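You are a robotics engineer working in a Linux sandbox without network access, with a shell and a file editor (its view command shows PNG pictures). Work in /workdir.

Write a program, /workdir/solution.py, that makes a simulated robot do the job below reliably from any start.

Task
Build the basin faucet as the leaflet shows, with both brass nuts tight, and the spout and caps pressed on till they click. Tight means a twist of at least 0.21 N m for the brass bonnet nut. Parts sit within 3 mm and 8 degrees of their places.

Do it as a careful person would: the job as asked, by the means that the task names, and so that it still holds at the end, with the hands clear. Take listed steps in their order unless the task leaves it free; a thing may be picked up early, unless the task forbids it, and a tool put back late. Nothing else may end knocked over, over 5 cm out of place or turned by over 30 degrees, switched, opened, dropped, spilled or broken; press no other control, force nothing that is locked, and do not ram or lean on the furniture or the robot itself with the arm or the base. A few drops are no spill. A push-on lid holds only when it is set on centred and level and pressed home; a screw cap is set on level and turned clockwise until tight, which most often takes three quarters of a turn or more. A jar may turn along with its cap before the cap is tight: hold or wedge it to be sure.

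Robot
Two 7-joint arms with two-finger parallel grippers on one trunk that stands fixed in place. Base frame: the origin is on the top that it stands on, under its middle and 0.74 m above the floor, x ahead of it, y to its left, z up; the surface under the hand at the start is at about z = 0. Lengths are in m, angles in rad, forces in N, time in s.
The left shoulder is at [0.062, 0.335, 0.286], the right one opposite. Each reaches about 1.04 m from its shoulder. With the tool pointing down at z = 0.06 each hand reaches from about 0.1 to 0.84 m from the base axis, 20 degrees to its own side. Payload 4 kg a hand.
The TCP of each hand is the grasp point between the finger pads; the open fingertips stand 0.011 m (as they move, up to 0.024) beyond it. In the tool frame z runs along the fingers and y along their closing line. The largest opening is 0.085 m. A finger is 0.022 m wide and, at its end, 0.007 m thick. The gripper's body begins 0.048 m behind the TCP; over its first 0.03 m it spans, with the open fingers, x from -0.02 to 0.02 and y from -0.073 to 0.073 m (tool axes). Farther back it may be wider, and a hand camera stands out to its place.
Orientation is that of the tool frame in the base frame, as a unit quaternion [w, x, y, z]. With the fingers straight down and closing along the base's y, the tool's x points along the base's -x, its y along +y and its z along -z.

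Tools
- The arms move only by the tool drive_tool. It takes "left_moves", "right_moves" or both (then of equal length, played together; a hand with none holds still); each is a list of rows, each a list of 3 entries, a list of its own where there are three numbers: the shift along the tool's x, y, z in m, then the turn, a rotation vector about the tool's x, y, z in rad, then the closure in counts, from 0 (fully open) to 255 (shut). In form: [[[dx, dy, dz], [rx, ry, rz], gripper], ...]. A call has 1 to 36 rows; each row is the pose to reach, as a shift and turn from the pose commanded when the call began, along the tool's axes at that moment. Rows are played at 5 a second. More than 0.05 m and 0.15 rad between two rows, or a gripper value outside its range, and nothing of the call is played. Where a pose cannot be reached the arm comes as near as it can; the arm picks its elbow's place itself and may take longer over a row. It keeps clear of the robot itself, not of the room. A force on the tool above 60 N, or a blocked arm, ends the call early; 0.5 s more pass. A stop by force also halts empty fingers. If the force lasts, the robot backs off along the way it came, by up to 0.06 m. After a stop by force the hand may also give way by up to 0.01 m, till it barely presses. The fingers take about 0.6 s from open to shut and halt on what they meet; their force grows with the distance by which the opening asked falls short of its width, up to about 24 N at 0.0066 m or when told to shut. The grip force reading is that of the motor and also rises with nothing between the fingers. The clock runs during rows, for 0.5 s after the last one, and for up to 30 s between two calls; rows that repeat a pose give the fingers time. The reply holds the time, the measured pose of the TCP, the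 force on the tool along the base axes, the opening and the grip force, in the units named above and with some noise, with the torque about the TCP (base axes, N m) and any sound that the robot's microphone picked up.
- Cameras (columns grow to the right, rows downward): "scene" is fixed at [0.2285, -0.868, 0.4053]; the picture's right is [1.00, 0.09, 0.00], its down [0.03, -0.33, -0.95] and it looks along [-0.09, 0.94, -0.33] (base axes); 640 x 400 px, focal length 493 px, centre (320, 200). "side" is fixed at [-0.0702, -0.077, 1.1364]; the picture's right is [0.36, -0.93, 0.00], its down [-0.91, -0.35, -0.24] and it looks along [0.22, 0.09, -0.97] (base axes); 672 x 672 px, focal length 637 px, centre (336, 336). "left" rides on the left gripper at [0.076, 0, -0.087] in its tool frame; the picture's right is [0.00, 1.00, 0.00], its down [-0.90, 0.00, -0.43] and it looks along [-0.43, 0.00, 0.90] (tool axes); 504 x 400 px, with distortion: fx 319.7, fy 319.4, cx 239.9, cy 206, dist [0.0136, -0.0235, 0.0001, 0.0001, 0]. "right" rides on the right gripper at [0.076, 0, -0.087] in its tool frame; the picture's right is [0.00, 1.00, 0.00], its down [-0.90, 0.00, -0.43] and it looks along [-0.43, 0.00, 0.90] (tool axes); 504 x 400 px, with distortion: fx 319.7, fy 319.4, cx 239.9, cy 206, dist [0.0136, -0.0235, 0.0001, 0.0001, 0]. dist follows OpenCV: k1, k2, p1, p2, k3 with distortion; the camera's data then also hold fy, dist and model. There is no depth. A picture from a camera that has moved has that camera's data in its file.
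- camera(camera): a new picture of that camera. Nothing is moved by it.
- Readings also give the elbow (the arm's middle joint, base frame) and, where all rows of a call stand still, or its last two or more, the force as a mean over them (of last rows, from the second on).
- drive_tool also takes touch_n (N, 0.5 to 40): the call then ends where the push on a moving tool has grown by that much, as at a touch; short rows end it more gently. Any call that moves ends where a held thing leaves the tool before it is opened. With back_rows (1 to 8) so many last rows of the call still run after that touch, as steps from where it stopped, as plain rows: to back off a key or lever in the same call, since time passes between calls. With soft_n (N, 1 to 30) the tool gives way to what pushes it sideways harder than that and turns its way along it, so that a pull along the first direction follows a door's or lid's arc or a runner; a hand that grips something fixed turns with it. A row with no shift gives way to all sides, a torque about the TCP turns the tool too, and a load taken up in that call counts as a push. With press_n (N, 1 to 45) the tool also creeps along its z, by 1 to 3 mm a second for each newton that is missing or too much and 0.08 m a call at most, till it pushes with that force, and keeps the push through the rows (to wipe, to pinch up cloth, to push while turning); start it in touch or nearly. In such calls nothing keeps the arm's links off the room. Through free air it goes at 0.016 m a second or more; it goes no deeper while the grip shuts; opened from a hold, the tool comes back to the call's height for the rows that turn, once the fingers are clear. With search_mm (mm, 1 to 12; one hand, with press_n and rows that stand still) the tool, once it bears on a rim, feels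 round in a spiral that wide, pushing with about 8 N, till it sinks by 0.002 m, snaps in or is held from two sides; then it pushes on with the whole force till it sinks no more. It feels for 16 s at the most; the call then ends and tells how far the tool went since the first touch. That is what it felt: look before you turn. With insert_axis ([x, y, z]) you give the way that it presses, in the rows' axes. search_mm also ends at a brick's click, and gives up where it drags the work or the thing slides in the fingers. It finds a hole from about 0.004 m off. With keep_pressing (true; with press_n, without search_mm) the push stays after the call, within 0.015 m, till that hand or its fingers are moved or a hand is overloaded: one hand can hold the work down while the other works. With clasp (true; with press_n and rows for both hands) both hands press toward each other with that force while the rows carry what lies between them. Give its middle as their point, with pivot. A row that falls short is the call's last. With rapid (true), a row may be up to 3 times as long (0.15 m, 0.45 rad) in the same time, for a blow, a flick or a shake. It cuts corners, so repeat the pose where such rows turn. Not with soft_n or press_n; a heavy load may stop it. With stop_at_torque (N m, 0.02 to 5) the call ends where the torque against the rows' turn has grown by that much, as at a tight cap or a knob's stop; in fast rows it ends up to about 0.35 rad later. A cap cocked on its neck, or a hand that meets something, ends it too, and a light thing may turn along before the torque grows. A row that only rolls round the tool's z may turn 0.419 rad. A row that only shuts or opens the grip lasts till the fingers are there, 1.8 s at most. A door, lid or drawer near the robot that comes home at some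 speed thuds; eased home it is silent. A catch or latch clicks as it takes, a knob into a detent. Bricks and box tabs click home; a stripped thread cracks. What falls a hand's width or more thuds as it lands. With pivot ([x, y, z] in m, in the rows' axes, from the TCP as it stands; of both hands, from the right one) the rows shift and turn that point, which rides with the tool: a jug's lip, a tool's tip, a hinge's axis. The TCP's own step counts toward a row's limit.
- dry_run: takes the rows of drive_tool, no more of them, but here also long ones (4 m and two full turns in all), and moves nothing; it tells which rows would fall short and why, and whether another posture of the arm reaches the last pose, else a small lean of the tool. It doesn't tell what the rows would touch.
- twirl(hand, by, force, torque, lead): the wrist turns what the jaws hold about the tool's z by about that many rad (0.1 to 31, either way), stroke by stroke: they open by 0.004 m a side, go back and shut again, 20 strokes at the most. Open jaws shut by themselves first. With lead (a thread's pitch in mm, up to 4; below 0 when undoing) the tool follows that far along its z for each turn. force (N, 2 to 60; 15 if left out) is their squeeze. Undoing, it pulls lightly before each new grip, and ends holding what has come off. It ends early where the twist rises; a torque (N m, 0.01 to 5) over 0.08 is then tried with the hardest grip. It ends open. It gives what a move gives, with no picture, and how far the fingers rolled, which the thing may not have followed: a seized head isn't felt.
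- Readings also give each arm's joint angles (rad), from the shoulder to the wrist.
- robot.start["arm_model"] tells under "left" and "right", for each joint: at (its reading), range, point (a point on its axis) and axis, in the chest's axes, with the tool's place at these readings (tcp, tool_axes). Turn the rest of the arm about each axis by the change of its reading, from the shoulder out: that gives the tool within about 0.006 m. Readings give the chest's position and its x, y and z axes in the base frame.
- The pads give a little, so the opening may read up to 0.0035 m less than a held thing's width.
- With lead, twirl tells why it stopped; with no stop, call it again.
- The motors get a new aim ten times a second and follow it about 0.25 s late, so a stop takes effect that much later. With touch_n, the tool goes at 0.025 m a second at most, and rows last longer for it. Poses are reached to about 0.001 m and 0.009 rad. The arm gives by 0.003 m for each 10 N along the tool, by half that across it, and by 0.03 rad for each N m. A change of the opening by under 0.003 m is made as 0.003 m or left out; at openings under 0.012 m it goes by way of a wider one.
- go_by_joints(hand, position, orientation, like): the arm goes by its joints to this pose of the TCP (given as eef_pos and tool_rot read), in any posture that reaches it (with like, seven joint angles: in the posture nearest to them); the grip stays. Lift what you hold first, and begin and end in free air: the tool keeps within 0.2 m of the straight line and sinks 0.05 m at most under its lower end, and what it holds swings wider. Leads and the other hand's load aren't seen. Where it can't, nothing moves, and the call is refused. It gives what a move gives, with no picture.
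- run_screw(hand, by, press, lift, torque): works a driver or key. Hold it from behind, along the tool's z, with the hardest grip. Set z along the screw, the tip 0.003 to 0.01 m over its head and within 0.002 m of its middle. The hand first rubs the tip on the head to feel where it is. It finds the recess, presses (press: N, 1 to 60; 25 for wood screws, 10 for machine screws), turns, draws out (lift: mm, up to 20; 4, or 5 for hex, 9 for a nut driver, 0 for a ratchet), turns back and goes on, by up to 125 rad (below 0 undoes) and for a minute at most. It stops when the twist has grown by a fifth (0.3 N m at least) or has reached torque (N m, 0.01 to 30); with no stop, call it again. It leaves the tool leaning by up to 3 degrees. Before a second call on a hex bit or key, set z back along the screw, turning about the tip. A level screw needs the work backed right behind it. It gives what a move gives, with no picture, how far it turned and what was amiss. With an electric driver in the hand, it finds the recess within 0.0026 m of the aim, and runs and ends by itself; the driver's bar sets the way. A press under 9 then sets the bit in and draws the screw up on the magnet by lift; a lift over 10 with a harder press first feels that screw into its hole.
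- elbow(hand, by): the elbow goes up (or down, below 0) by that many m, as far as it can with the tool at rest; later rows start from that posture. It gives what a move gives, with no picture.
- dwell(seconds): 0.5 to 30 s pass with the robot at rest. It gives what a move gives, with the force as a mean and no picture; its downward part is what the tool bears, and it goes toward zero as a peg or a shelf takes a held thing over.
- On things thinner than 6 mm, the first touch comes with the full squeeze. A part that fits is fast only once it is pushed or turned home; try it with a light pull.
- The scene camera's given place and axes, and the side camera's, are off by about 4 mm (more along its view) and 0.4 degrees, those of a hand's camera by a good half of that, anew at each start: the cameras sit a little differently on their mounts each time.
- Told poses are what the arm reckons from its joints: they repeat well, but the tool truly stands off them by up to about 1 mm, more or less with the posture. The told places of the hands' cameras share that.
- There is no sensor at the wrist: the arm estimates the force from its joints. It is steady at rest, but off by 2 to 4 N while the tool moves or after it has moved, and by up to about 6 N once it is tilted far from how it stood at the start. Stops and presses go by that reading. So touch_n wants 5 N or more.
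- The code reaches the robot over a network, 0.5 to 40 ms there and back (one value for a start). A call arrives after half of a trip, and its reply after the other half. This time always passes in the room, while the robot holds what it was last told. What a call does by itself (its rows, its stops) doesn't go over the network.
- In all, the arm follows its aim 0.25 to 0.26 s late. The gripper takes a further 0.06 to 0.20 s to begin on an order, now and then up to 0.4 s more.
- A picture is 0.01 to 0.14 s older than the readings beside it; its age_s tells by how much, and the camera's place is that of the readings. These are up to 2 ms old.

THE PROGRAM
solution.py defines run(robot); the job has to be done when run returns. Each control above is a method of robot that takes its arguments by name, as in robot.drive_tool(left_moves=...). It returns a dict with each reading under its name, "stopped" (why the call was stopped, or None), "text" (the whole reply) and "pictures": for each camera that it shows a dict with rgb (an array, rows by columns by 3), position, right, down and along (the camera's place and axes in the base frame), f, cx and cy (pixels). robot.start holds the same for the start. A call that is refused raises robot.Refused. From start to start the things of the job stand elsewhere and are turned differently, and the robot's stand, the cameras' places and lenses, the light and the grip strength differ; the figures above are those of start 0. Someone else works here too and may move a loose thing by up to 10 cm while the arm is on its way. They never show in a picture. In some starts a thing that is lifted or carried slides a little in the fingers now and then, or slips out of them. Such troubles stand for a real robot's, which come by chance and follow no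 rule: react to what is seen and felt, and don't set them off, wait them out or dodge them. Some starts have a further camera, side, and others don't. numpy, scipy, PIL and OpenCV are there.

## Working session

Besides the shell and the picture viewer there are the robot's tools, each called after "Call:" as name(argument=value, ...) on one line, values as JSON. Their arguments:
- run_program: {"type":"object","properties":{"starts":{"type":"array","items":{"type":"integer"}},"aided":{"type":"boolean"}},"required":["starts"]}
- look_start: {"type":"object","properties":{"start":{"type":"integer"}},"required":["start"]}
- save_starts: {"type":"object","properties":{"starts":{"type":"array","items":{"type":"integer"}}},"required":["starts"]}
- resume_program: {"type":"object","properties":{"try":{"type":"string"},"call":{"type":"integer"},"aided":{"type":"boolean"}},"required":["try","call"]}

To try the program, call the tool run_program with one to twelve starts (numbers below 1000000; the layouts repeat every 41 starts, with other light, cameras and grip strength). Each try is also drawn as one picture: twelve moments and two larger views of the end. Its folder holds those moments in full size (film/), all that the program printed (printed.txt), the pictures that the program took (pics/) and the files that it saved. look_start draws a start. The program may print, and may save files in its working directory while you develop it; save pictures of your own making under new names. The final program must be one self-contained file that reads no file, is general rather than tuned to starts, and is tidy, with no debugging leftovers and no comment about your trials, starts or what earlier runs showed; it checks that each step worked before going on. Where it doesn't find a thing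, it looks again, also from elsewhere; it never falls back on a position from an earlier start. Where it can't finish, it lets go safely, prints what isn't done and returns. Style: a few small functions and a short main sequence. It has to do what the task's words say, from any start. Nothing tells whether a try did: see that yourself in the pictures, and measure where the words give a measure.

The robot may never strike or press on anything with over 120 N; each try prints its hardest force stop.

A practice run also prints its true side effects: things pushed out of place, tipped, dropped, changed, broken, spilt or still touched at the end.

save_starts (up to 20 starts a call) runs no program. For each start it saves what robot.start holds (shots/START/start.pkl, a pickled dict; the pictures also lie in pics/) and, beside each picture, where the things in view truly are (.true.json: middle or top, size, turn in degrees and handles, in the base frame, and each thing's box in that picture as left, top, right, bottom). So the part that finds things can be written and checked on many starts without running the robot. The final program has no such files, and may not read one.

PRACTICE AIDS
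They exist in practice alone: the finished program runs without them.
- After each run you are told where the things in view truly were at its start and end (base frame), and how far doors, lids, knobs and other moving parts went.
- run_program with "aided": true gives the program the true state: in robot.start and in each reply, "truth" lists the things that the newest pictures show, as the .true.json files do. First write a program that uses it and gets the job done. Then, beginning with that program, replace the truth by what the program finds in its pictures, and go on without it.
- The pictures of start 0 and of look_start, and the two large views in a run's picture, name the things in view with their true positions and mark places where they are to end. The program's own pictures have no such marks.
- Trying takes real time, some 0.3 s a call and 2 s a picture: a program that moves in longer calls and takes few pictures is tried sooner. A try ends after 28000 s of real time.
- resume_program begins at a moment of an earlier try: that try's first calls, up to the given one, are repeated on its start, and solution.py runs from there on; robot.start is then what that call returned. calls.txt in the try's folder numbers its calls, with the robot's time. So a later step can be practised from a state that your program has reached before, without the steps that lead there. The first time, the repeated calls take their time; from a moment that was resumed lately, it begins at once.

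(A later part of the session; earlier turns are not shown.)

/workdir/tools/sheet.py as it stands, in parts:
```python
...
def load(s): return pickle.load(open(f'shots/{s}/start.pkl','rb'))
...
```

View /workdir/out/side0.png

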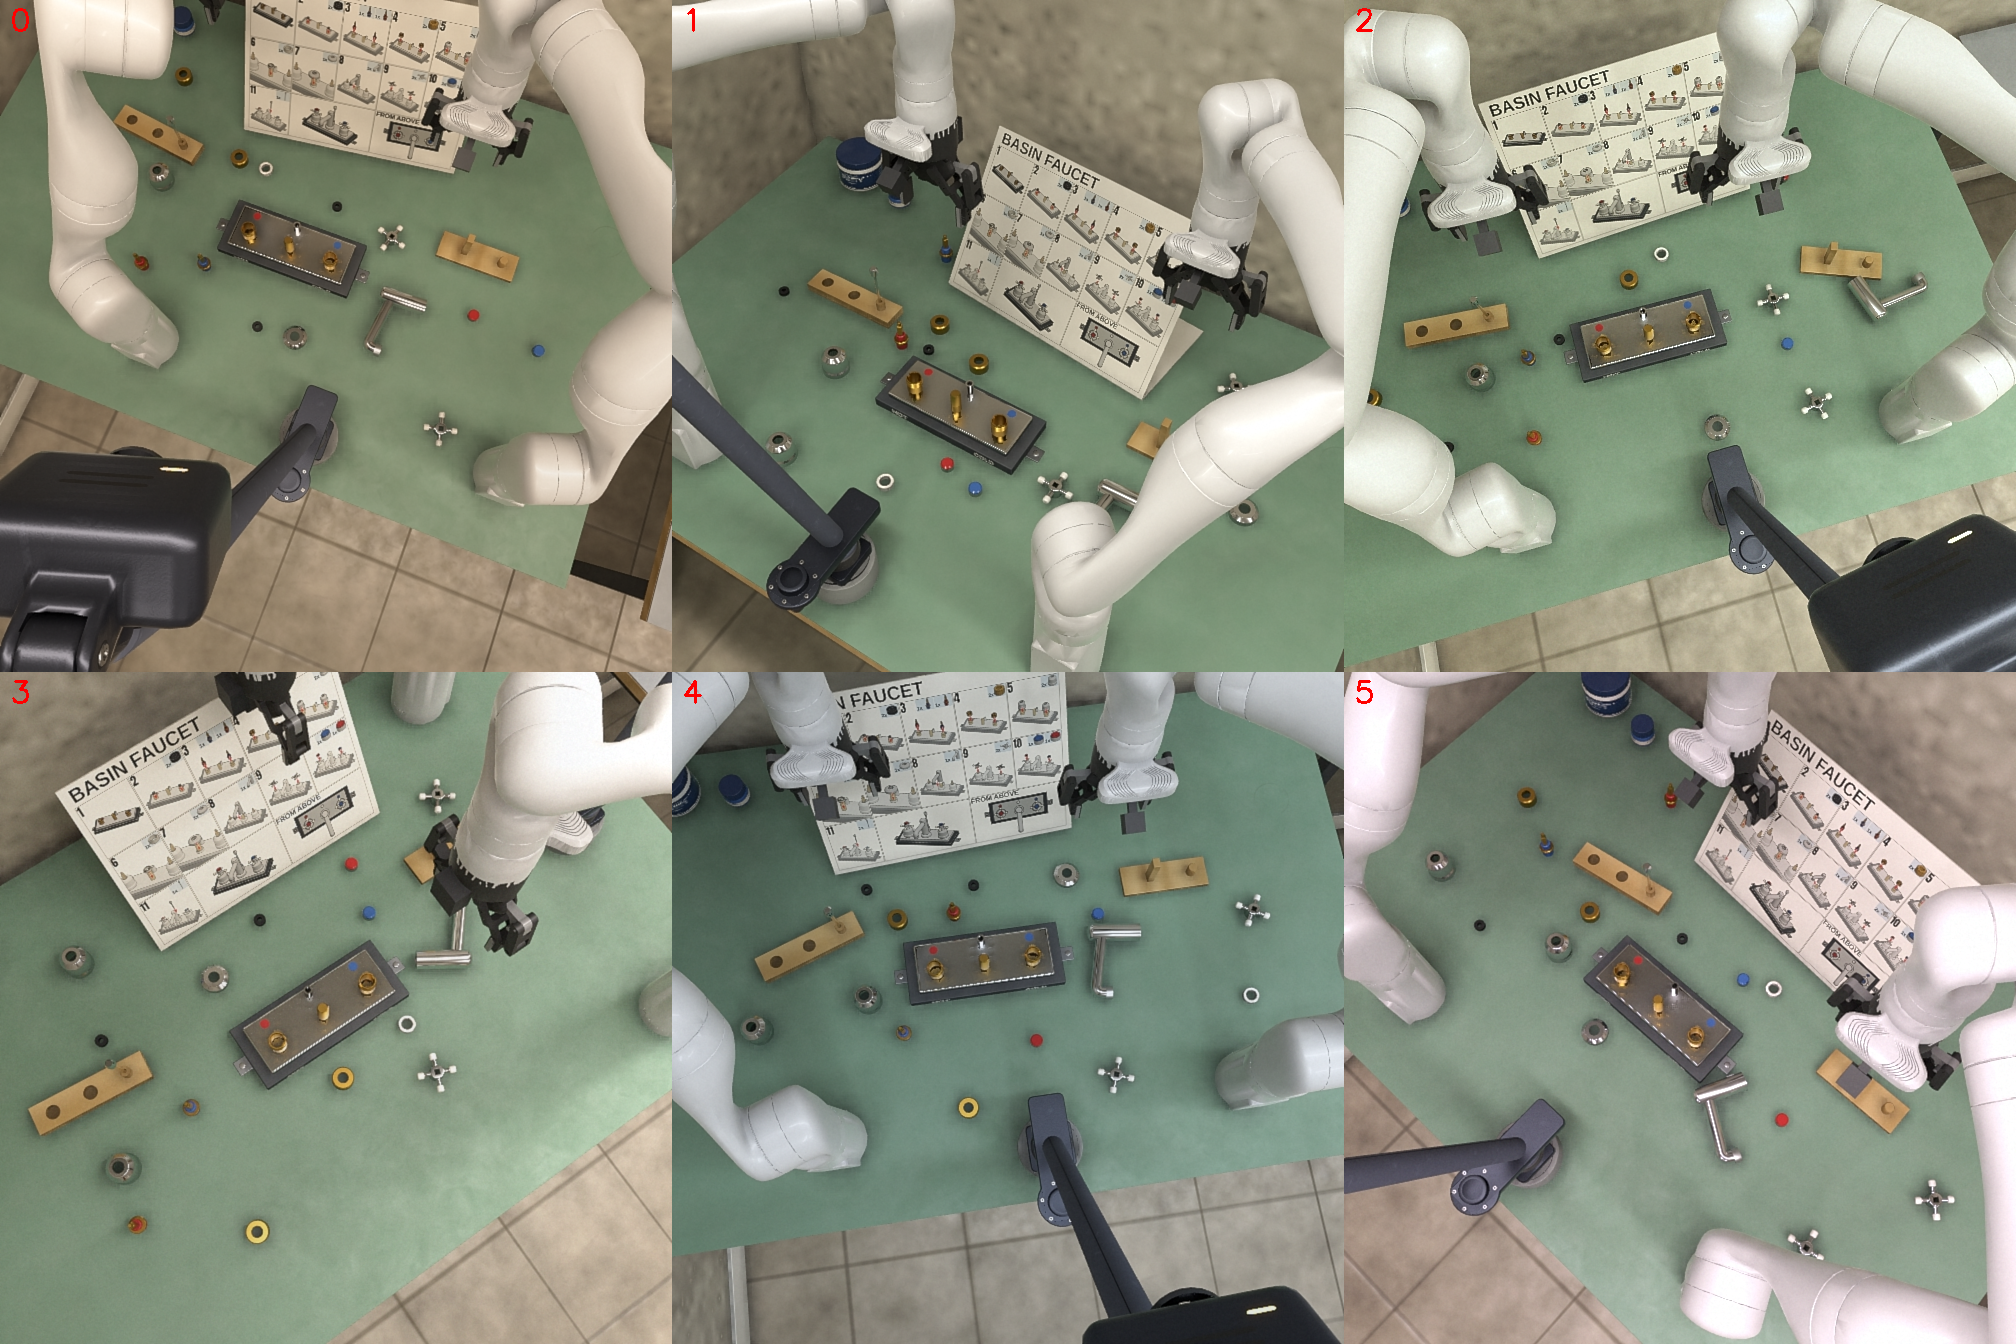

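View /workdir/out/side12.png

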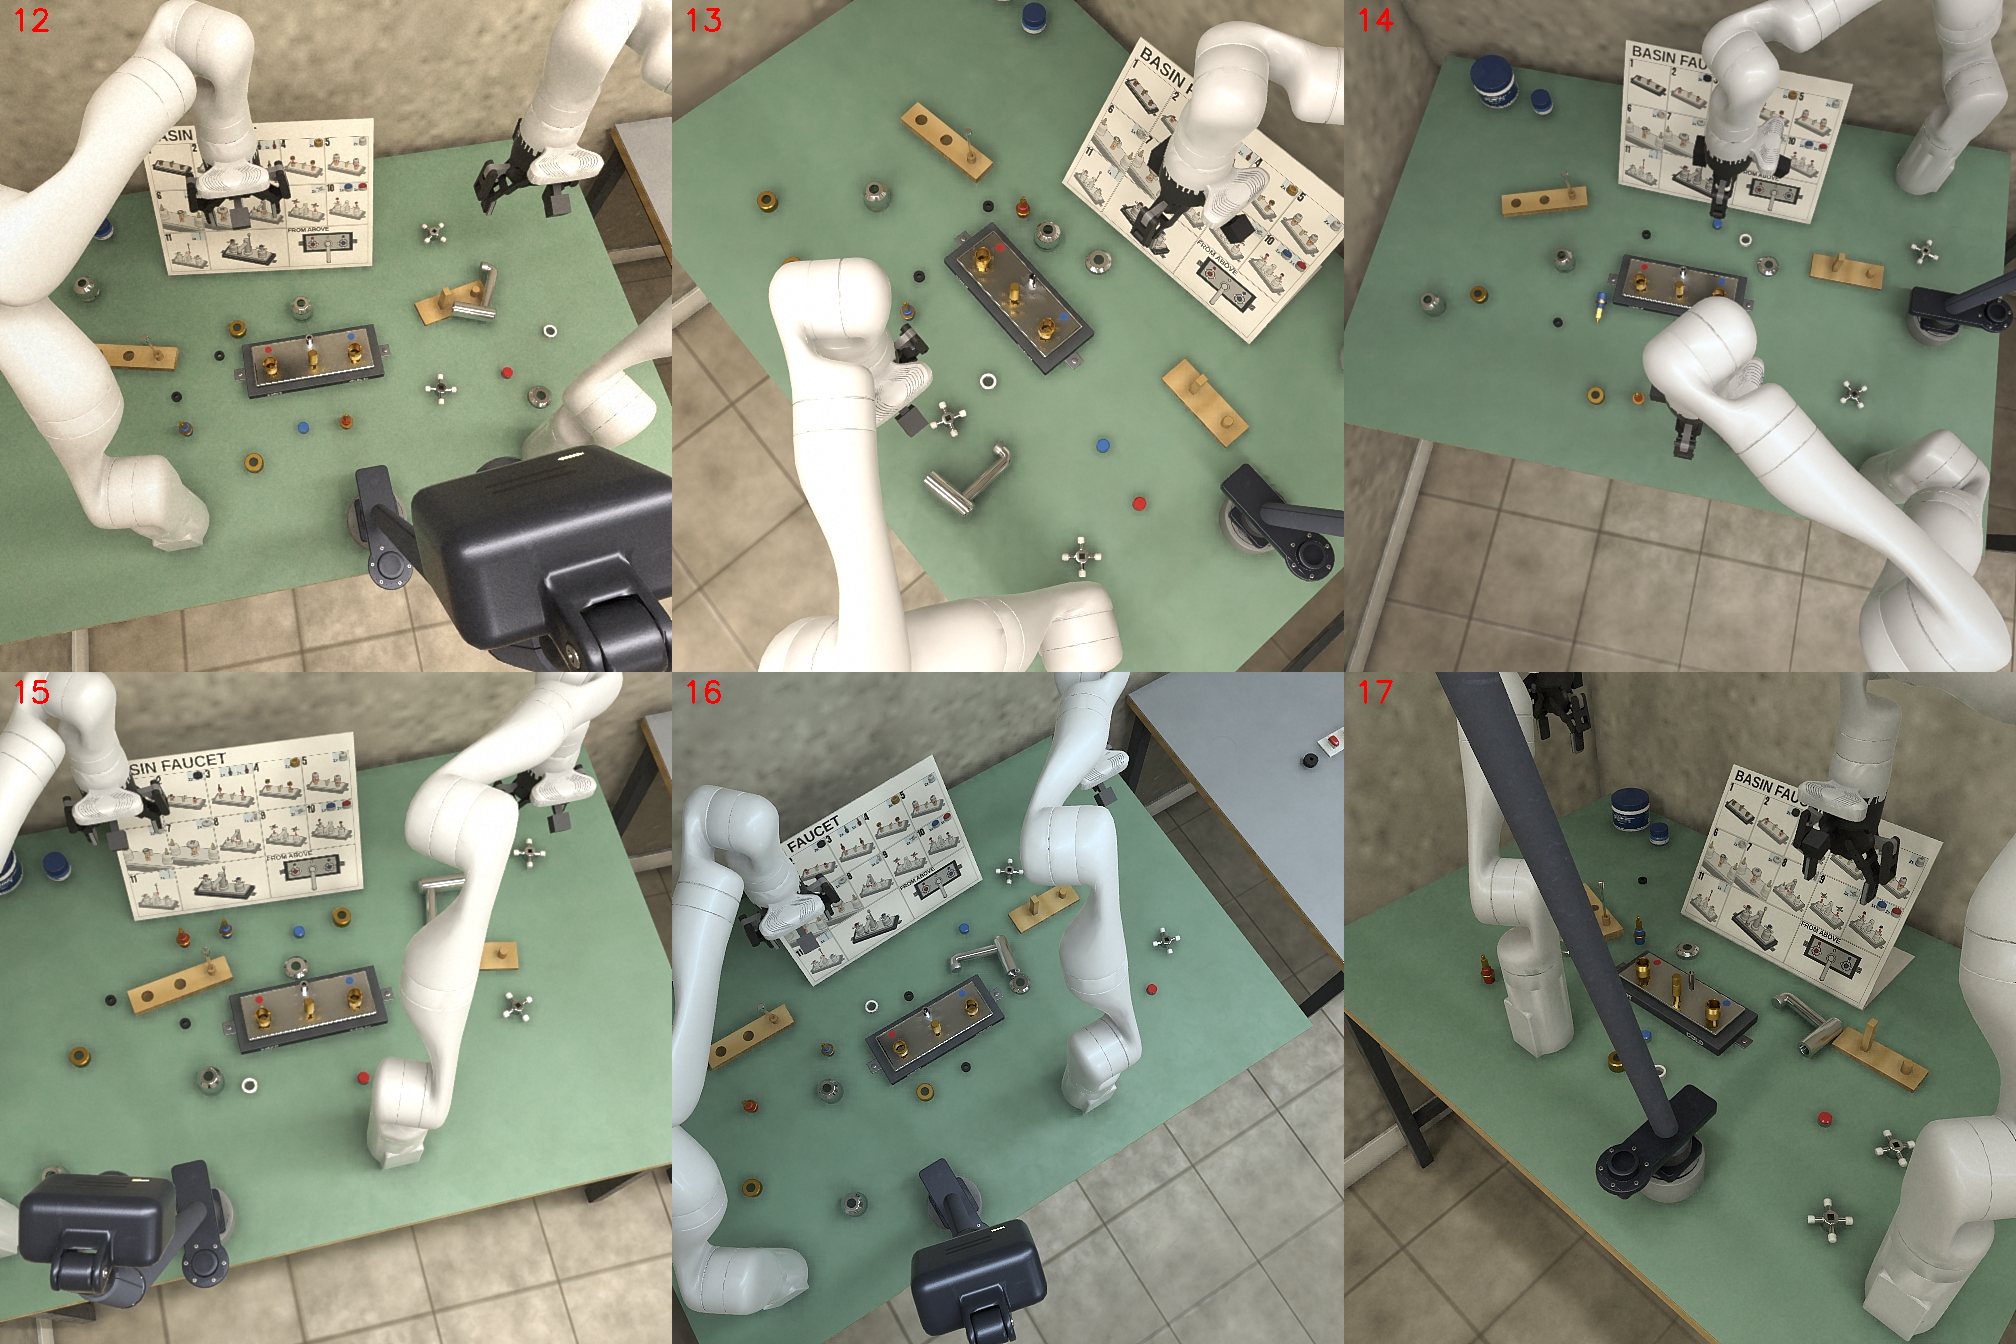

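View /workdir/out/side24.png

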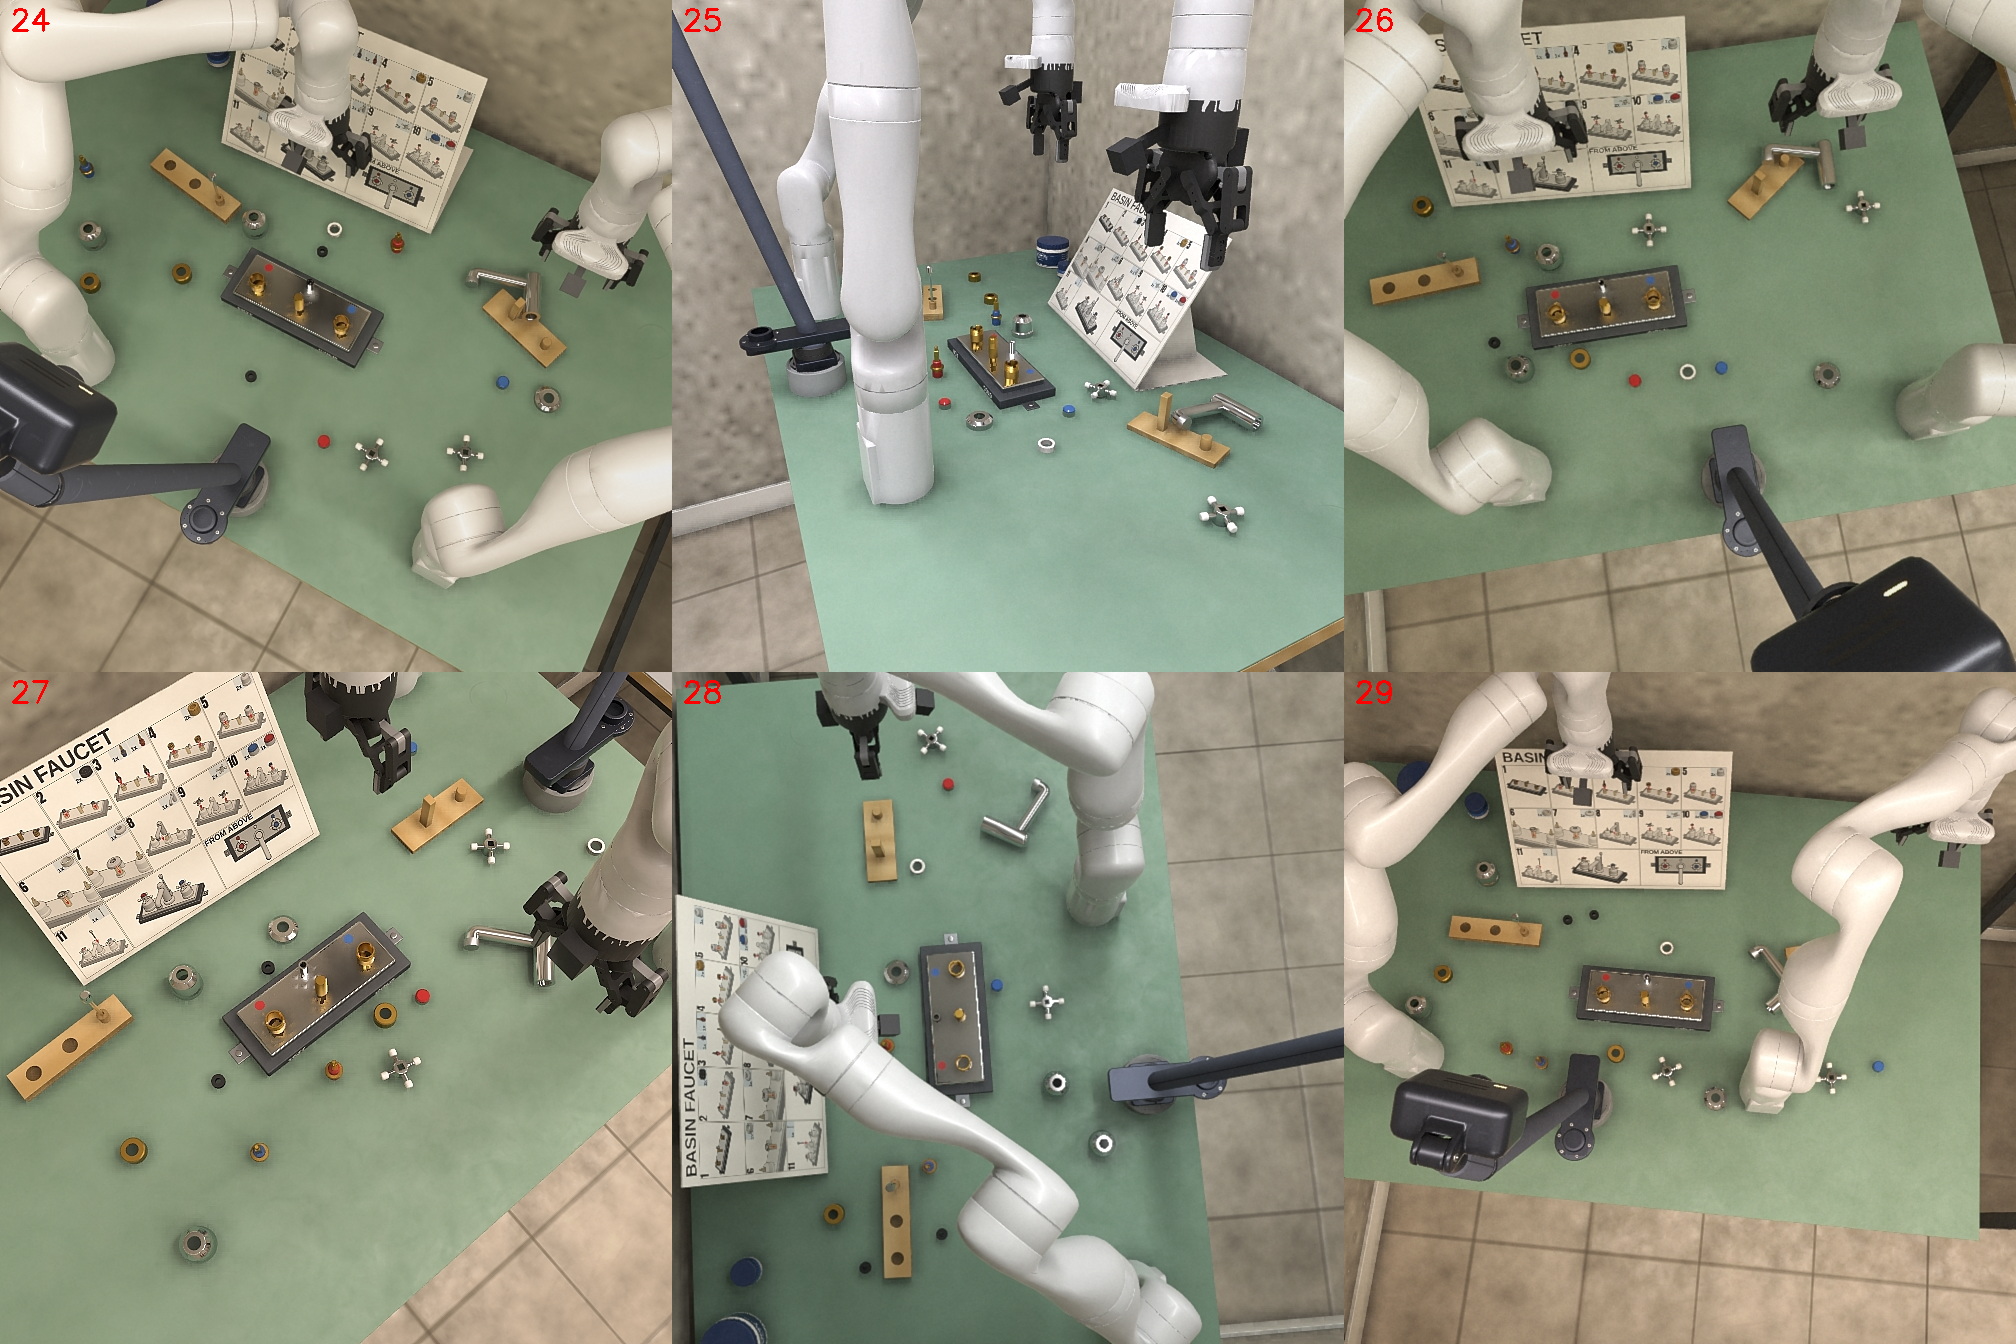

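```bash
cd /workdir; cat > tools/truth.py <<'E'
import json,glob,pickle,numpy as np,collections
def truth(s):
    th={}
    for f in glob.glob(f'/workdir/shots/{s}/pics/*.true.json'):
        for t in json.load(open(f))['things']:
            th[(t['name'],tuple(t['centre']))]=t
    return list(th.values())
if __name__=='__main__':
  for s in range(44):
    T=truth(s)
    sp=[t for t in T if t['name']=='chrome spout'][0]
    odd=[(t['name'],t['centre'],t['tilt']) for t in T if t['name'] not in('chrome spout','drain lift rod') and (t['tilt']>0 or abs(t['foot_top_z'][0])>0.001)]
    print(s,sp['centre'],sp['yaw'],sp['tilt'],sp['foot_top_z'],odd)
E
python3 tools/truth.py
```

```text
0 [0.24, -0.067, 0.013] -179.0 90 [-0.004, 0.031] []
1 [0.257, -0.288, 0.013] -178.0 90 [-0.004, 0.031] []
2 [0.284, -0.386, 0.013] -74.0 90 [-0.004, 0.031] []
3 [0.275, 0.032, 0.013] -123.0 90 [-0.004, 0.031] []
4 [0.285, -0.155, 0.013] 172.0 90 [-0.004, 0.031] []
5 [0.247, -0.194, 0.013] -117.0 90 [-0.004, 0.031] []
6 [0.403, -0.38, 0.02] 0.0 65 [-0.028, 0.068] []
7 [0.484, -0.322, 0.018] -4.0 90 [-0.001, 0.037] []
8 [0.413, 0.069, 0.017] 145.0 79 [-0.015, 0.048] []
9 [0.414, 0.007, 0.013] 71.0 90 [-0.004, 0.031] []
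10 [0.149, -0.075, 0.013] 52.0 90 [-0.004, 0.031] []
11 [0.199, -0.515, 0.013] 86.0 90 [-0.004, 0.031] []
12 [0.403, -0.288, 0.023] -116.0 96 [0.002, 0.043] []
13 [0.337, 0.279, 0.013] -79.0 90 [-0.004, 0.031] []
14 [0.383, 0.27, 0.013] 155.0 90 [-0.004, 0.031] [('blue valve cartridge', [0.663, 0.105, 0.01], 103)]
15 [0.447, -0.524, 0.013] 175.0 90 [-0.004, 0.031] []
16 [0.381, -0.29, 0.016] 13.0 97 [-0.007, 0.04] []
17 [0.353, 0.024, 0.013] 84.0 90 [-0.004, 0.031] []
18 [0.47, -0.105, 0.013] 147.0 90 [-0.004, 0.031] []
19 [0.466, -0.445, 0.019] -12.0 103 [-0.009, 0.048] []
20 [0.166, 0.009, 0.013] -135.0 90 [-0.004, 0.031] []
21 [0.234, -0.45, 0.013] -93.0 90 [-0.004, 0.031] []
22 [0.184, -0.15, 0.013] -46.0 90 [-0.004, 0.031] []
23 [0.191, -0.21, 0.013] -97.0 90 [-0.004, 0.031] []
24 [0.499, -0.227, 0.018] 38.0 99 [-0.008, 0.043] []
25 [0.546, -0.407, 0.018] 7.0 90 [-0.001, 0.037] []
26 [0.516, -0.208, 0.02] -94.0 90 [-0.001, 0.042] []
27 [0.26, 0.165, 0.013] -43.0 90 [-0.004, 0.031] []
28 [0.176, -0.508, 0.013] -119.0 90 [-0.004, 0.031] []
29 [0.28, -0.323, 0.013] 47.0 90 [-0.004, 0.031] []
30 [0.385, -0.427, 0.013] 169.0 90 [-0.004, 0.031] []
31 [0.466, -0.261, 0.022] -1.0 98 [-0.002, 0.046] []
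32 [0.527, -0.332, 0.013] -78.0 90 [-0.004, 0.031] []
33 [0.402, 0.065, 0.017] 118.0 90 [-0.001, 0.035] []
34 [0.475, -0.122, 0.016] -138.0 96 [-0.007, 0.039] []
35 [0.134, -0.141, 0.016] -128.0 80 [-0.013, 0.046] []
36 [0.413, -0.3, 0.019] 113.0 90 [-0.001, 0.038] []
37 [0.345, -0.284, 0.016] -160.0 81 [-0.013, 0.045] []
38 [0.244, 0.088, 0.013] 149.0 90 [-0.004, 0.031] []
39 [0.274, -0.251, 0.013] -30.0 90 [-0.004, 0.031] []
40 [0.203, -0.287, 0.013] -47.0 90 [-0.004, 0.031] []
41 [0.24, -0.067, 0.013] -179.0 90 [-0.004, 0.031] []
42 [0.257, -0.288, 0.013] -178.0 90 [-0.004, 0.031] []
43 [0.284, -0.386, 0.013] -74.0 90 [-0.004, 0.031] []
```

```bash
cd /workdir; mkdir -p dev; cat > dev/lib0.py <<'E'
import numpy as np, cv2, pickle, time
from scipy.spatial.transform import Rotation as Rot

def quat_to_mat(q): return Rot.from_quat([q[1],q[2],q[3],q[0]]).as_matrix()
def mat_to_quat(R):
    x,y,z,w=Rot.from_matrix(R).as_quat(); return [w,x,y,z]
def rz(a): return Rot.from_rotvec([0,0,a]).as_matrix()
def unit(v): v=np.asarray(v,float); return v/np.linalg.norm(v)
DOWN=np.diag([-1.,1,-1])
def down(yaw): return rz(yaw)@DOWN
CAM_P=np.array([0.076,0,-0.087])
CAM_R=np.array([[0,1,0],[-0.9023,0,-0.4312],[-0.4312,0,0.9023]]).T   # columns right, down, along
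def cam_pose(eye,target,right):
    al=unit(np.asarray(target)-eye); r=np.asarray(right,float); r=unit(r-al*(r@al)); d=np.cross(al,r)
    R=np.column_stack([r,d,al])@CAM_R.T
    R=Rot.from_matrix(R).as_matrix()
    return np.asarray(eye)-R@CAM_P,R
SHOTS=[]
class Arm:
    def __init__(s,robot,side):
        s.robot=robot; s.side=side; s.grip=0; s.read(robot.start)
    def read(s,r):
        s.r=r; s.p=np.array(r[s.side+'_eef_pos']); s.R=quat_to_mat(r[s.side+'_tool_rot'])
        s.f=np.array(r[s.side+'_force']); s.t=np.array(r[s.side+'_torque']); s.open=r[s.side+'_opening']; s.q=np.array(r[s.side+'_joint angles'])
        return r
    def rows(s,p,R,step=0.04,astep=0.13,grip=None):
        d=s.R.T@(np.asarray(p)-s.p); w=Rot.from_matrix(s.R.T@R).as_rotvec()
        n=max(1,int(np.ceil(max(np.linalg.norm(d)/step,np.linalg.norm(w)/astep))))
        g=s.grip if grip is None else grip
        return [[(d*k/n).tolist(),(w*k/n).tolist(),g] for k in range(1,n+1)]
    def drive(s,rows,**kw):
        r=s.robot.drive_tool(**{s.side+'_moves':rows},**kw); s.grip=rows[-1][2]; return s.read(r)
    def move(s,p,R=None,step=0.04,astep=0.13,grip=None,**kw):
        R=s.R if R is None else R
        while True:
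            rows=s.rows(p,R,step,astep,grip)
            r=s.drive(rows[:36],**kw)
            if len(rows)<=36 or r['stopped']: return r
    def fingers(s,g,n=1): return s.drive([[[0,0,0],[0,0,0],g]]*n)
    def joints(s,p,R,like=None):
        kw={} if like is None else {'like':list(map(float,like))}
        return s.read(s.robot.go_by_joints(hand=s.side,position=list(map(float,p)),orientation=mat_to_quat(R),**kw))
    def look(s,tag='',cam=None):
        r=s.robot.camera(camera=cam or s.side); s.read(r)
        pic=r['pictures'][cam or s.side]
        SHOTS.append(dict(tag=tag,pic=dict(pic),p=s.p,R=s.R,open=s.open,truth=r.get('truth')))
        return pic
def save():
    pickle.dump(SHOTS,open('shots.pkl','wb'))
def say(a,r,tag=''):
    print(tag,'t',r['clock'],'p',a.p,'f',a.f,'tq',a.t,'open',a.open,'stop',r['stopped'])
E
cat > dev/e1.py <<'E'
def run(robot):
    L=Arm(robot,'left'); Rr=Arm(robot,'right')
    print(robot.start.get('truth'))
    t0=time.time()
    r=Rr.move([0.35,-0.3,0.3]); print(r['text']); print(list(r.keys()), list(r['pictures']))
    print(time.time()-t0)
    r=L.move([0.35,0.25,0.3])
    # leaflet
    for y in (0.33,0.2,0.08):
        for z,x in ((0.17,0.62),(0.07,0.55)):
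            tgt=np.array([x,y,z]); eye=tgt+unit([-0.75,0,0.66])*0.2
            p,R=cam_pose(eye,tgt,[0,-1,0])
            print(p,R[:,2])
            try:
                r=L.joints(p,R); say(L,r,'leaf')
            except robot.Refused as e: print('refused',e); continue
            L.look('leaf')
    print(r['text'])
    save()
E
cat dev/lib0.py dev/e1.py > solution.py; python3 - <<'E'
import pickle,numpy as np
d=pickle.load(open('/workdir/shots/0/start.pkl','rb'))
def ray(c,u,v): return c['along']+c['right']*(u-c['cx'])/c['f']+c['down']*(v-c['cy'])/c['f']
c=d['pictures']['side']
for u,v,z in [(245,128,0),(453,172,0),(249,232,.05),(290,245,.06),(330,260,.05)]:
    r=ray(c,u,v); print(c['position']+r*(z-c['position'][2])/r[2])
E
```

```text
[0.52174983 0.34541149 0.        ]
[ 0.57937264 -0.07252327  0.        ]
[0.30251468 0.23689255 0.05      ]
[0.30248754 0.1552815  0.06      ]
[0.30512308 0.07910336 0.05      ]
```

```bash
cd /workdir; cat > dev/e1.py <<'E'
def run(robot):
    L=Arm(robot,'left'); Rr=Arm(robot,'right')
    print(robot.start.get('truth'))
    t0=time.time()
    r=Rr.move([0.35,-0.35,0.3]); print(r['text']); print(list(r.keys()), list(r['pictures']))
    print(time.time()-t0)
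    r=L.move([0.4,0.25,0.33])
    a=np.array([0.522,0.345,0]); b=np.array([0.579,-0.073,0]); u=unit(b-a); back=np.array([-u[1],u[0],0]); up=unit(back*0.19+[0,0,0.265]); n=np.cross(u,up)
    print(n)
    for v in (0.2,0.09):
        for s in ((0.08,0.21,0.34) if v>0.1 else (0.34,0.21,0.08)):
            tgt=a+u*s+up*v; eye=tgt+unit(n+[0,0,0.3])*0.19
            p,R=cam_pose(eye,tgt,-u)
            print(p,R[:,2])
            r=L.move(p,R); say(L,r,'leaf')
            L.look('leaf')
    print(r['text'])
    L.move([0.35,0.2,0.3],DOWN)
    for y in (0.237,0.155,0.079):
        for tilt in (0.0,0.6):
            tgt=np.array([0.303,y,0.04]); eye=tgt+np.array([-np.sin(tilt),0,np.cos(tilt)])*0.19
            p,R=cam_pose(eye,tgt,[0,1,0])
            r=L.move(p,R); say(L,r,'body')
            L.look('body')
    save()
E
cat dev/lib0.py dev/e1.py > solution.py
```

```text
(no output)
```

Call:
run_program(starts=[0], aided=true)

```text
start 0: the program crashed; ended at 9 s after 4 calls; force stops 0; side effects: none; picture: runs/005_start0/film.png
truly, at the start (base frame, m): rubber seat middle [0.425, 0.113, 0.004], turned 84.0 degrees; red valve cartridge middle [0.184, 0.407, 0.031], turned 60.0 degrees; chrome valve cover middle [0.355, 0.449, 0.021], turned -152.0 degrees; cross handle middle [0.095, -0.208, 0.01], turned -167.0 degrees; rubber seat middle [0.151, 0.163, 0.004], turned 133.0 degrees; blue valve cartridge middle [0.224, 0.298, 0.031], turned -27.0 degrees; chrome valve cover middle [0.203, 0.541, 0.021], turned -9.0 degrees; cross handle middle [0.4, -0.007, 0.01], turned -18.0 degrees; nylon bushing middle [0.448, 0.27, 0.005], turned 56.0 degrees; chrome spout collar middle [0.157, 0.091, 0.007], turned -30.0 degrees; drain lift rod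 middle [0.428, 0.434, 0.062], turned -98.0 degrees; brass bonnet nut middle [0.449, 0.325, 0.009], turned -169.0 degrees; red index cap middle [0.313, -0.198, 0.007], turned 128.0 degrees; brass bonnet nut middle [0.576, 0.501, 0.009], turned -167.0 degrees; blue index cap middle [0.292, -0.328, 0.007], turned 85.0 degrees; chrome spout middle [0.24, -0.067, 0.013], turned -179.0 degrees
truly, at the end (base frame, m): rubber seat middle [0.425, 0.113, 0.004], turned 84.0 degrees; red valve cartridge middle [0.184, 0.407, 0.031], turned 60.0 degrees; chrome valve cover middle [0.355, 0.449, 0.021], turned -152.0 degrees; cross handle middle [0.095, -0.208, 0.01], turned -167.0 degrees; rubber seat middle [0.151, 0.163, 0.004], turned 133.0 degrees; blue valve cartridge middle [0.224, 0.298, 0.031], turned -27.0 degrees; chrome valve cover middle [0.203, 0.541, 0.021], turned -9.0 degrees; cross handle middle [0.4, -0.007, 0.01], turned -18.0 degrees; nylon bushing middle [0.448, 0.27, 0.005], turned 56.0 degrees; chrome spout collar middle [0.157, 0.091, 0.007], turned -30.0 degrees; drain lift rod middle [0.428, 0.434, 0.062], turned -98.0 degrees; brass bonnet nut middle [0.449, 0.325, 0.009], turned -169.0 degrees; red index cap middle [0.313, -0.198, 0.007], turned 128.0 degrees; brass bonnet nut middle [0.576, 0.501, 0.009], turned -167.0 degrees; blue index cap middle [0.292, -0.328, 0.007], turned 85.0 degrees; chrome spout middle [0.24, -0.067, 0.013], turned -179.0 degrees
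ss bonnet nut', 'centre': [0.576, 0.501, 0.009], 'size': [0.033, 0.033, 0.018], 'yaw': -167.0, 'tilt': 0, 'foot_top_z': [0.0, 0.018]}, {'name': 'blue index cap', 'centre': [0.292, -0.328, 0.007], 'size': [0.021, 0.021, 0.013], 'yaw': 85.0, 'tilt': 0, 'foot_top_z': [0.0, 0.013]}, {'name': 'chrome spout', 'centre': [0.24, -0.067, 0.013], 'size': [0.03, 0.132, 0.089], 'yaw': -179.0, 'tilt': 90, 'foot_top_z': [-0.004, 0.031]}]
clock: 4.9
left_eef_pos: [0.5085, 0.3919, 0.3197]
left_tool_rot: [0.001, 0.0, 1.0, 0.0]
left_force: [0.3, -0.5, 0.3]
left_torque: [0.02, -0.02, -0.08]
left_opening: 0.0852
left_grasp_force: 0.1
left_joint angles: [0.476, 0.443, 0.969, 1.417, -0.363, 1.468, -2.658]
left_elbow: [0.228, 0.252, 0.6642]
right_eef_pos: [0.3503, -0.3502, 0.3001]
right_tool_rot: [0.0, 0.001, 1.0, 0.0]
right_force: [-0.8, 1.5, 1.0]
right_torque: [-0.26, 0.04, 0.07]
right_opening: 0.0852
right_grasp_force: 0.0
right_joint angles: [-1.306, 0.553, -1.826, 1.878, 0.538, 1.44, 2.499]
right_elbow: [0.1043, -0.542, 0.6471]
right joints allow a turn about the tool's z of: [6.283, -1.222]
chest position: [-0.0, 0.0002, 0.2857]
chest axes: [[1.0, 0.0, 0.0], [0.0, 1.0, 0.0], [0.0, 0.0, 1.0]]
['stopped', 'text', 'clock', 'left_eef_pos', 'left_tool_rot', 'left_force', 'left_torque', 'left_opening', 'left_grasp_force', 'left_joint angles', 'left_elbow', 'right_eef_pos', 'right_tool_rot', 'right_force', 'right_torque', 'right_opening', 'right_grasp_force', 'right_joint angles', 'right_elbow', "right joints allow a turn about the tool's z of", 'chest position', 'chest axes', 'truth', 'pictures'] []
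3.7906973361968994
[-0.80524382 -0.10980598  0.58268777]
[0.61807795 0.27736116 0.24149851] [ 0.2912333   0.03971363 -0.95582739]
leaf t 8.5 p [0.6179 0.2783 0.2407] f [-0.3 -1.5  2.5] tq [0.18 0.05 0.02] open 0.0852 stop None
Traceback (most recent call last):
  File "solution.py", line 67, in run
    L.look('leaf')
    ~~~~~~^^^^^^^^
  File "solution.py", line 44, in look
    r=s.robot.camera(camera=cam or s.side); s.read(r)
                                            ~~~~~~^^^
  File "solution.py", line 23, in read
    s.r=r; s.p=np.array(r[s.side+'_eef_pos']); s.R=quat_to_mat(r[s.side+'_tool_rot'])
                        ~^^^^^^^^^^^^^^^^^^^
KeyError: 'left_eef_pos'
```

```bash
cd /workdir; sed -i 's/r=s.robot.camera(camera=cam or s.side); s.read(r)/r=s.robot.camera(camera=cam or s.side)/' dev/lib0.py; sed -i "/print(robot.start.get/d" dev/e1.py; cat dev/lib0.py dev/e1.py > solution.py
```

```text
(no output)
```

Call:
run_program(starts=[0], aided=true)

```text
start 0: the program ran to its end; ended at 28 s after 27 calls; force stops 0; side effects: none; picture: runs/006_start0/film.png
truly, at the start (base frame, m): rubber seat middle [0.425, 0.113, 0.004], turned 84.0 degrees; red valve cartridge middle [0.184, 0.407, 0.031], turned 60.0 degrees; chrome valve cover middle [0.355, 0.449, 0.021], turned -152.0 degrees; cross handle middle [0.095, -0.208, 0.01], turned -167.0 degrees; rubber seat middle [0.151, 0.163, 0.004], turned 133.0 degrees; blue valve cartridge middle [0.224, 0.298, 0.031], turned -27.0 degrees; chrome valve cover middle [0.203, 0.541, 0.021], turned -9.0 degrees; cross handle middle [0.4, -0.007, 0.01], turned -18.0 degrees; nylon bushing middle [0.448, 0.27, 0.005], turned 56.0 degrees; chrome spout collar middle [0.157, 0.091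, 0.007], turned -30.0 degrees; drain lift rod middle [0.428, 0.434, 0.062], turned -98.0 degrees; brass bonnet nut middle [0.449, 0.325, 0.009], turned -169.0 degrees; red index cap middle [0.313, -0.198, 0.007], turned 128.0 degrees; brass bonnet nut middle [0.576, 0.501, 0.009], turned -167.0 degrees; blue index cap middle [0.292, -0.328, 0.007], turned 85.0 degrees; chrome spout middle [0.24, -0.067, 0.013], turned -179.0 degrees
truly, at the end (base frame, m): rubber seat middle [0.425, 0.113, 0.004], turned 84.0 degrees; red valve cartridge middle [0.184, 0.407, 0.031], turned 60.0 degrees; chrome valve cover middle [0.355, 0.449, 0.021], turned -152.0 degrees; cross handle middle [0.095, -0.208, 0.01], turned -167.0 degrees; rubber seat middle [0.151, 0.163, 0.004], turned 133.0 degrees; blue valve cartridge middle [0.224, 0.298, 0.031], turned -27.0 degrees; chrome valve cover middle [0.203, 0.541, 0.021], turned -9.0 degrees; cross handle middle [0.4, -0.007, 0.01], turned -18.0 degrees; nylon bushing middle [0.448, 0.27, 0.005], turned 56.0 degrees; chrome spout collar middle [0.157, 0.091, 0.007], turned -30.0 degrees; drain lift rod middle [0.428, 0.434, 0.062], turned -98.0 degrees; brass bonnet nut middle [0.449, 0.325, 0.009], turned -169.0 degrees; red index cap middle [0.313, -0.198, 0.007], turned 128.0 degrees; brass bonnet nut middle [0.576, 0.501, 0.009], turned -167.0 degrees; blue index cap middle [0.292, -0.328, 0.007], turned 85.0 degrees; chrome spout middle [0.24, -0.067, 0.013], turned -179.0 degrees
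', 'chest axes', 'truth', 'pictures'] []
4.145925998687744
[-0.80524382 -0.10980598  0.58268777]
[0.61807795 0.27736116 0.24149851] [ 0.2912333   0.03971363 -0.95582739]
leaf t 8.5 p [0.6181 0.2784 0.241 ] f [ 0.2 -2.3  2.3] tq [0.05 0.09 0.2 ] open 0.0852 stop None
[0.63564266 0.14855324 0.24149851] [ 0.2912333   0.03971363 -0.95582739]
leaf t 9.9 p [0.6348 0.1475 0.2407] f [0.4 1.2 1.8] tq [ 0.    0.23 -0.03] open 0.0852 stop None
[0.65320738 0.01974532 0.24149851] [ 0.2912333   0.03971363 -0.95582739]
leaf t 11.6 p [0.6466 0.0616 0.2421] f [-0.2 -1.   2.6] tq [-0.04  0.07  0.02] open 0.0852 stop None
[0.58969947 0.01108515 0.15210194] [ 0.2912333   0.03971363 -0.95582739]
leaf t 12.9 p [0.6026 0.0226 0.1742] f [ 1.4 -0.5  1.1] tq [ 0.03  0.23 -0.16] open 0.0852 stop None
[0.57213476 0.13989307 0.15210194] [ 0.2912333   0.03971363 -0.95582739]
leaf t 14.2 p [0.5714 0.14   0.152 ] f [ 0.9 -1.1  1.2] tq [-0.04  0.08  0.03] open 0.0852 stop None
[0.55457004 0.26870099 0.15210194] [ 0.2912333   0.03971363 -0.95582739]
leaf t 15.6 p [0.5542 0.2683 0.1532] f [ 0.2 -2.1  1.1] tq [ 0.38  0.07 -0.07] open 0.0852 stop None
clock: 15.6
left_eef_pos: [0.5542, 0.2683, 0.1532]
left_tool_rot: [0.146, -0.07, 0.987, 0.014]
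left_force: [0.2, -2.1, 1.1]
left_torque: [0.38, 0.07, -0.07]
left_opening: 0.0852
left_grasp_force: 0.1
left_joint angles: [0.967, 1.377, 1.97, 1.901, -1.468, 1.679, -2.304]
left_elbow: [0.307, -0.003, 0.361]
right_eef_pos: [0.3506, -0.3497, 0.3]
right_tool_rot: [0.0, 0.001, 1.0, 0.0]
right_force: [-0.7, 1.5, 1.1]
right_torque: [-0.25, 0.02, 0.09]
right_opening: 0.0852
right_grasp_force: 0.0
right_joint angles: [-1.304, 0.553, -1.826, 1.876, 0.538, 1.44, 2.498]
right_elbow: [0.1038, -0.5419, 0.647]
left joints allow a turn about the tool's z of: [5.411, -0.698]
chest position: [-0.0, 0.0002, 0.2857]
chest axes: [[1.0, 0.0, 0.0], [0.0, 1.0, 0.0], [0.0, 0.0, 1.0]]
body t 19.2 p [0.3338 0.2373 0.1189] f [-0.1  0.   1.4] tq [-0.28 -0.44 -0.04] open 0.0852 stop None
body t 20.8 p [0.2853 0.236  0.1222] f [ 1.3 -0.2  1.3] tq [-0.02  0.34 -0.15] open 0.0852 stop None
body t 22.3 p [0.3341 0.1558 0.1182] f [-0.9  0.6  1. ] tq [ 0.   -0.38 -0.06] open 0.0852 stop None
body t 23.9 p [0.2849 0.1542 0.1227] f [1.1 0.  1. ] tq [-0.14  0.24 -0.02] open 0.0852 stop None
body t 25.4 p [0.3338 0.0799 0.1184] f [0.  1.5 1.3] tq [-0.09 -0.35  0.04] open 0.0852 stop None
body t 27.8 p [0.2846 0.0791 0.1225] f [ 1.9 -0.6  1.1] tq [-0.05  0.1  -0.18] open 0.0852 stop None
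```

```bash
cd /workdir; ls runs/006_start0 runs/006_start0/pics; cat runs/006_start0/calls.txt | head -20; python3 - <<'E'
import pickle,numpy as np,cv2
S=pickle.load(open('/workdir/runs/006_start0/shots.pkl','rb'))
ims=[s['pic']['rgb'][::-1,::-1,::-1] for s in S]
up=lambda im,k=2: cv2.resize(im,None,fx=k,fy=k,interpolation=cv2.INTER_CUBIC)
cv2.imwrite('out/a.png',np.vstack([np.hstack([up(ims[0]),up(ims[2])]),np.hstack([up(ims[5]),up(ims[3])])]))
cv2.imwrite('out/b.png',np.vstack([np.hstack([up(ims[1]),up(ims[4])])]))
cv2.imwrite('out/c.png',np.vstack([np.hstack([up(ims[6]),up(ims[8])]),np.hstack([up(ims[7]),up(ims[9])])]))
E
```

```text
runs/006_start0:
calls.txt
film
film.png
pics
printed.txt
shots.pkl
solution.py

runs/006_start0/pics:
000_left.json
000_left.png
000_right.json
000_right.png
000_scene.json
000_scene.png
000_side.json
000_side.png
005_left.json
005_left.png
007_left.json
007_left.png
009_left.json
009_left.png
012_left.json
012_left.png
014_left.json
014_left.png
016_left.json
016_left.png
020_left.json
020_left.png
022_left.json
022_left.png
024_left.json
024_left.png
026_left.json
026_left.png
029_left.json
029_left.png
031_left.json
031_left.png
1 4.9 s drive_tool
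2 6.6 s drive_tool
3 8.5 s drive_tool
4 8.6 s camera
5 9.9 s drive_tool
6 9.9 s camera
7 11.6 s drive_tool
8 11.6 s camera
9 12.9 s drive_tool
10 12.9 s camera
11 14.2 s drive_tool
12 14.2 s camera
13 15.6 s drive_tool
14 15.6 s camera
15 17.5 s drive_tool
16 19.2 s drive_tool
17 19.2 s camera
18 20.8 s drive_tool
19 20.8 s camera
20 22.3 s drive_tool
```

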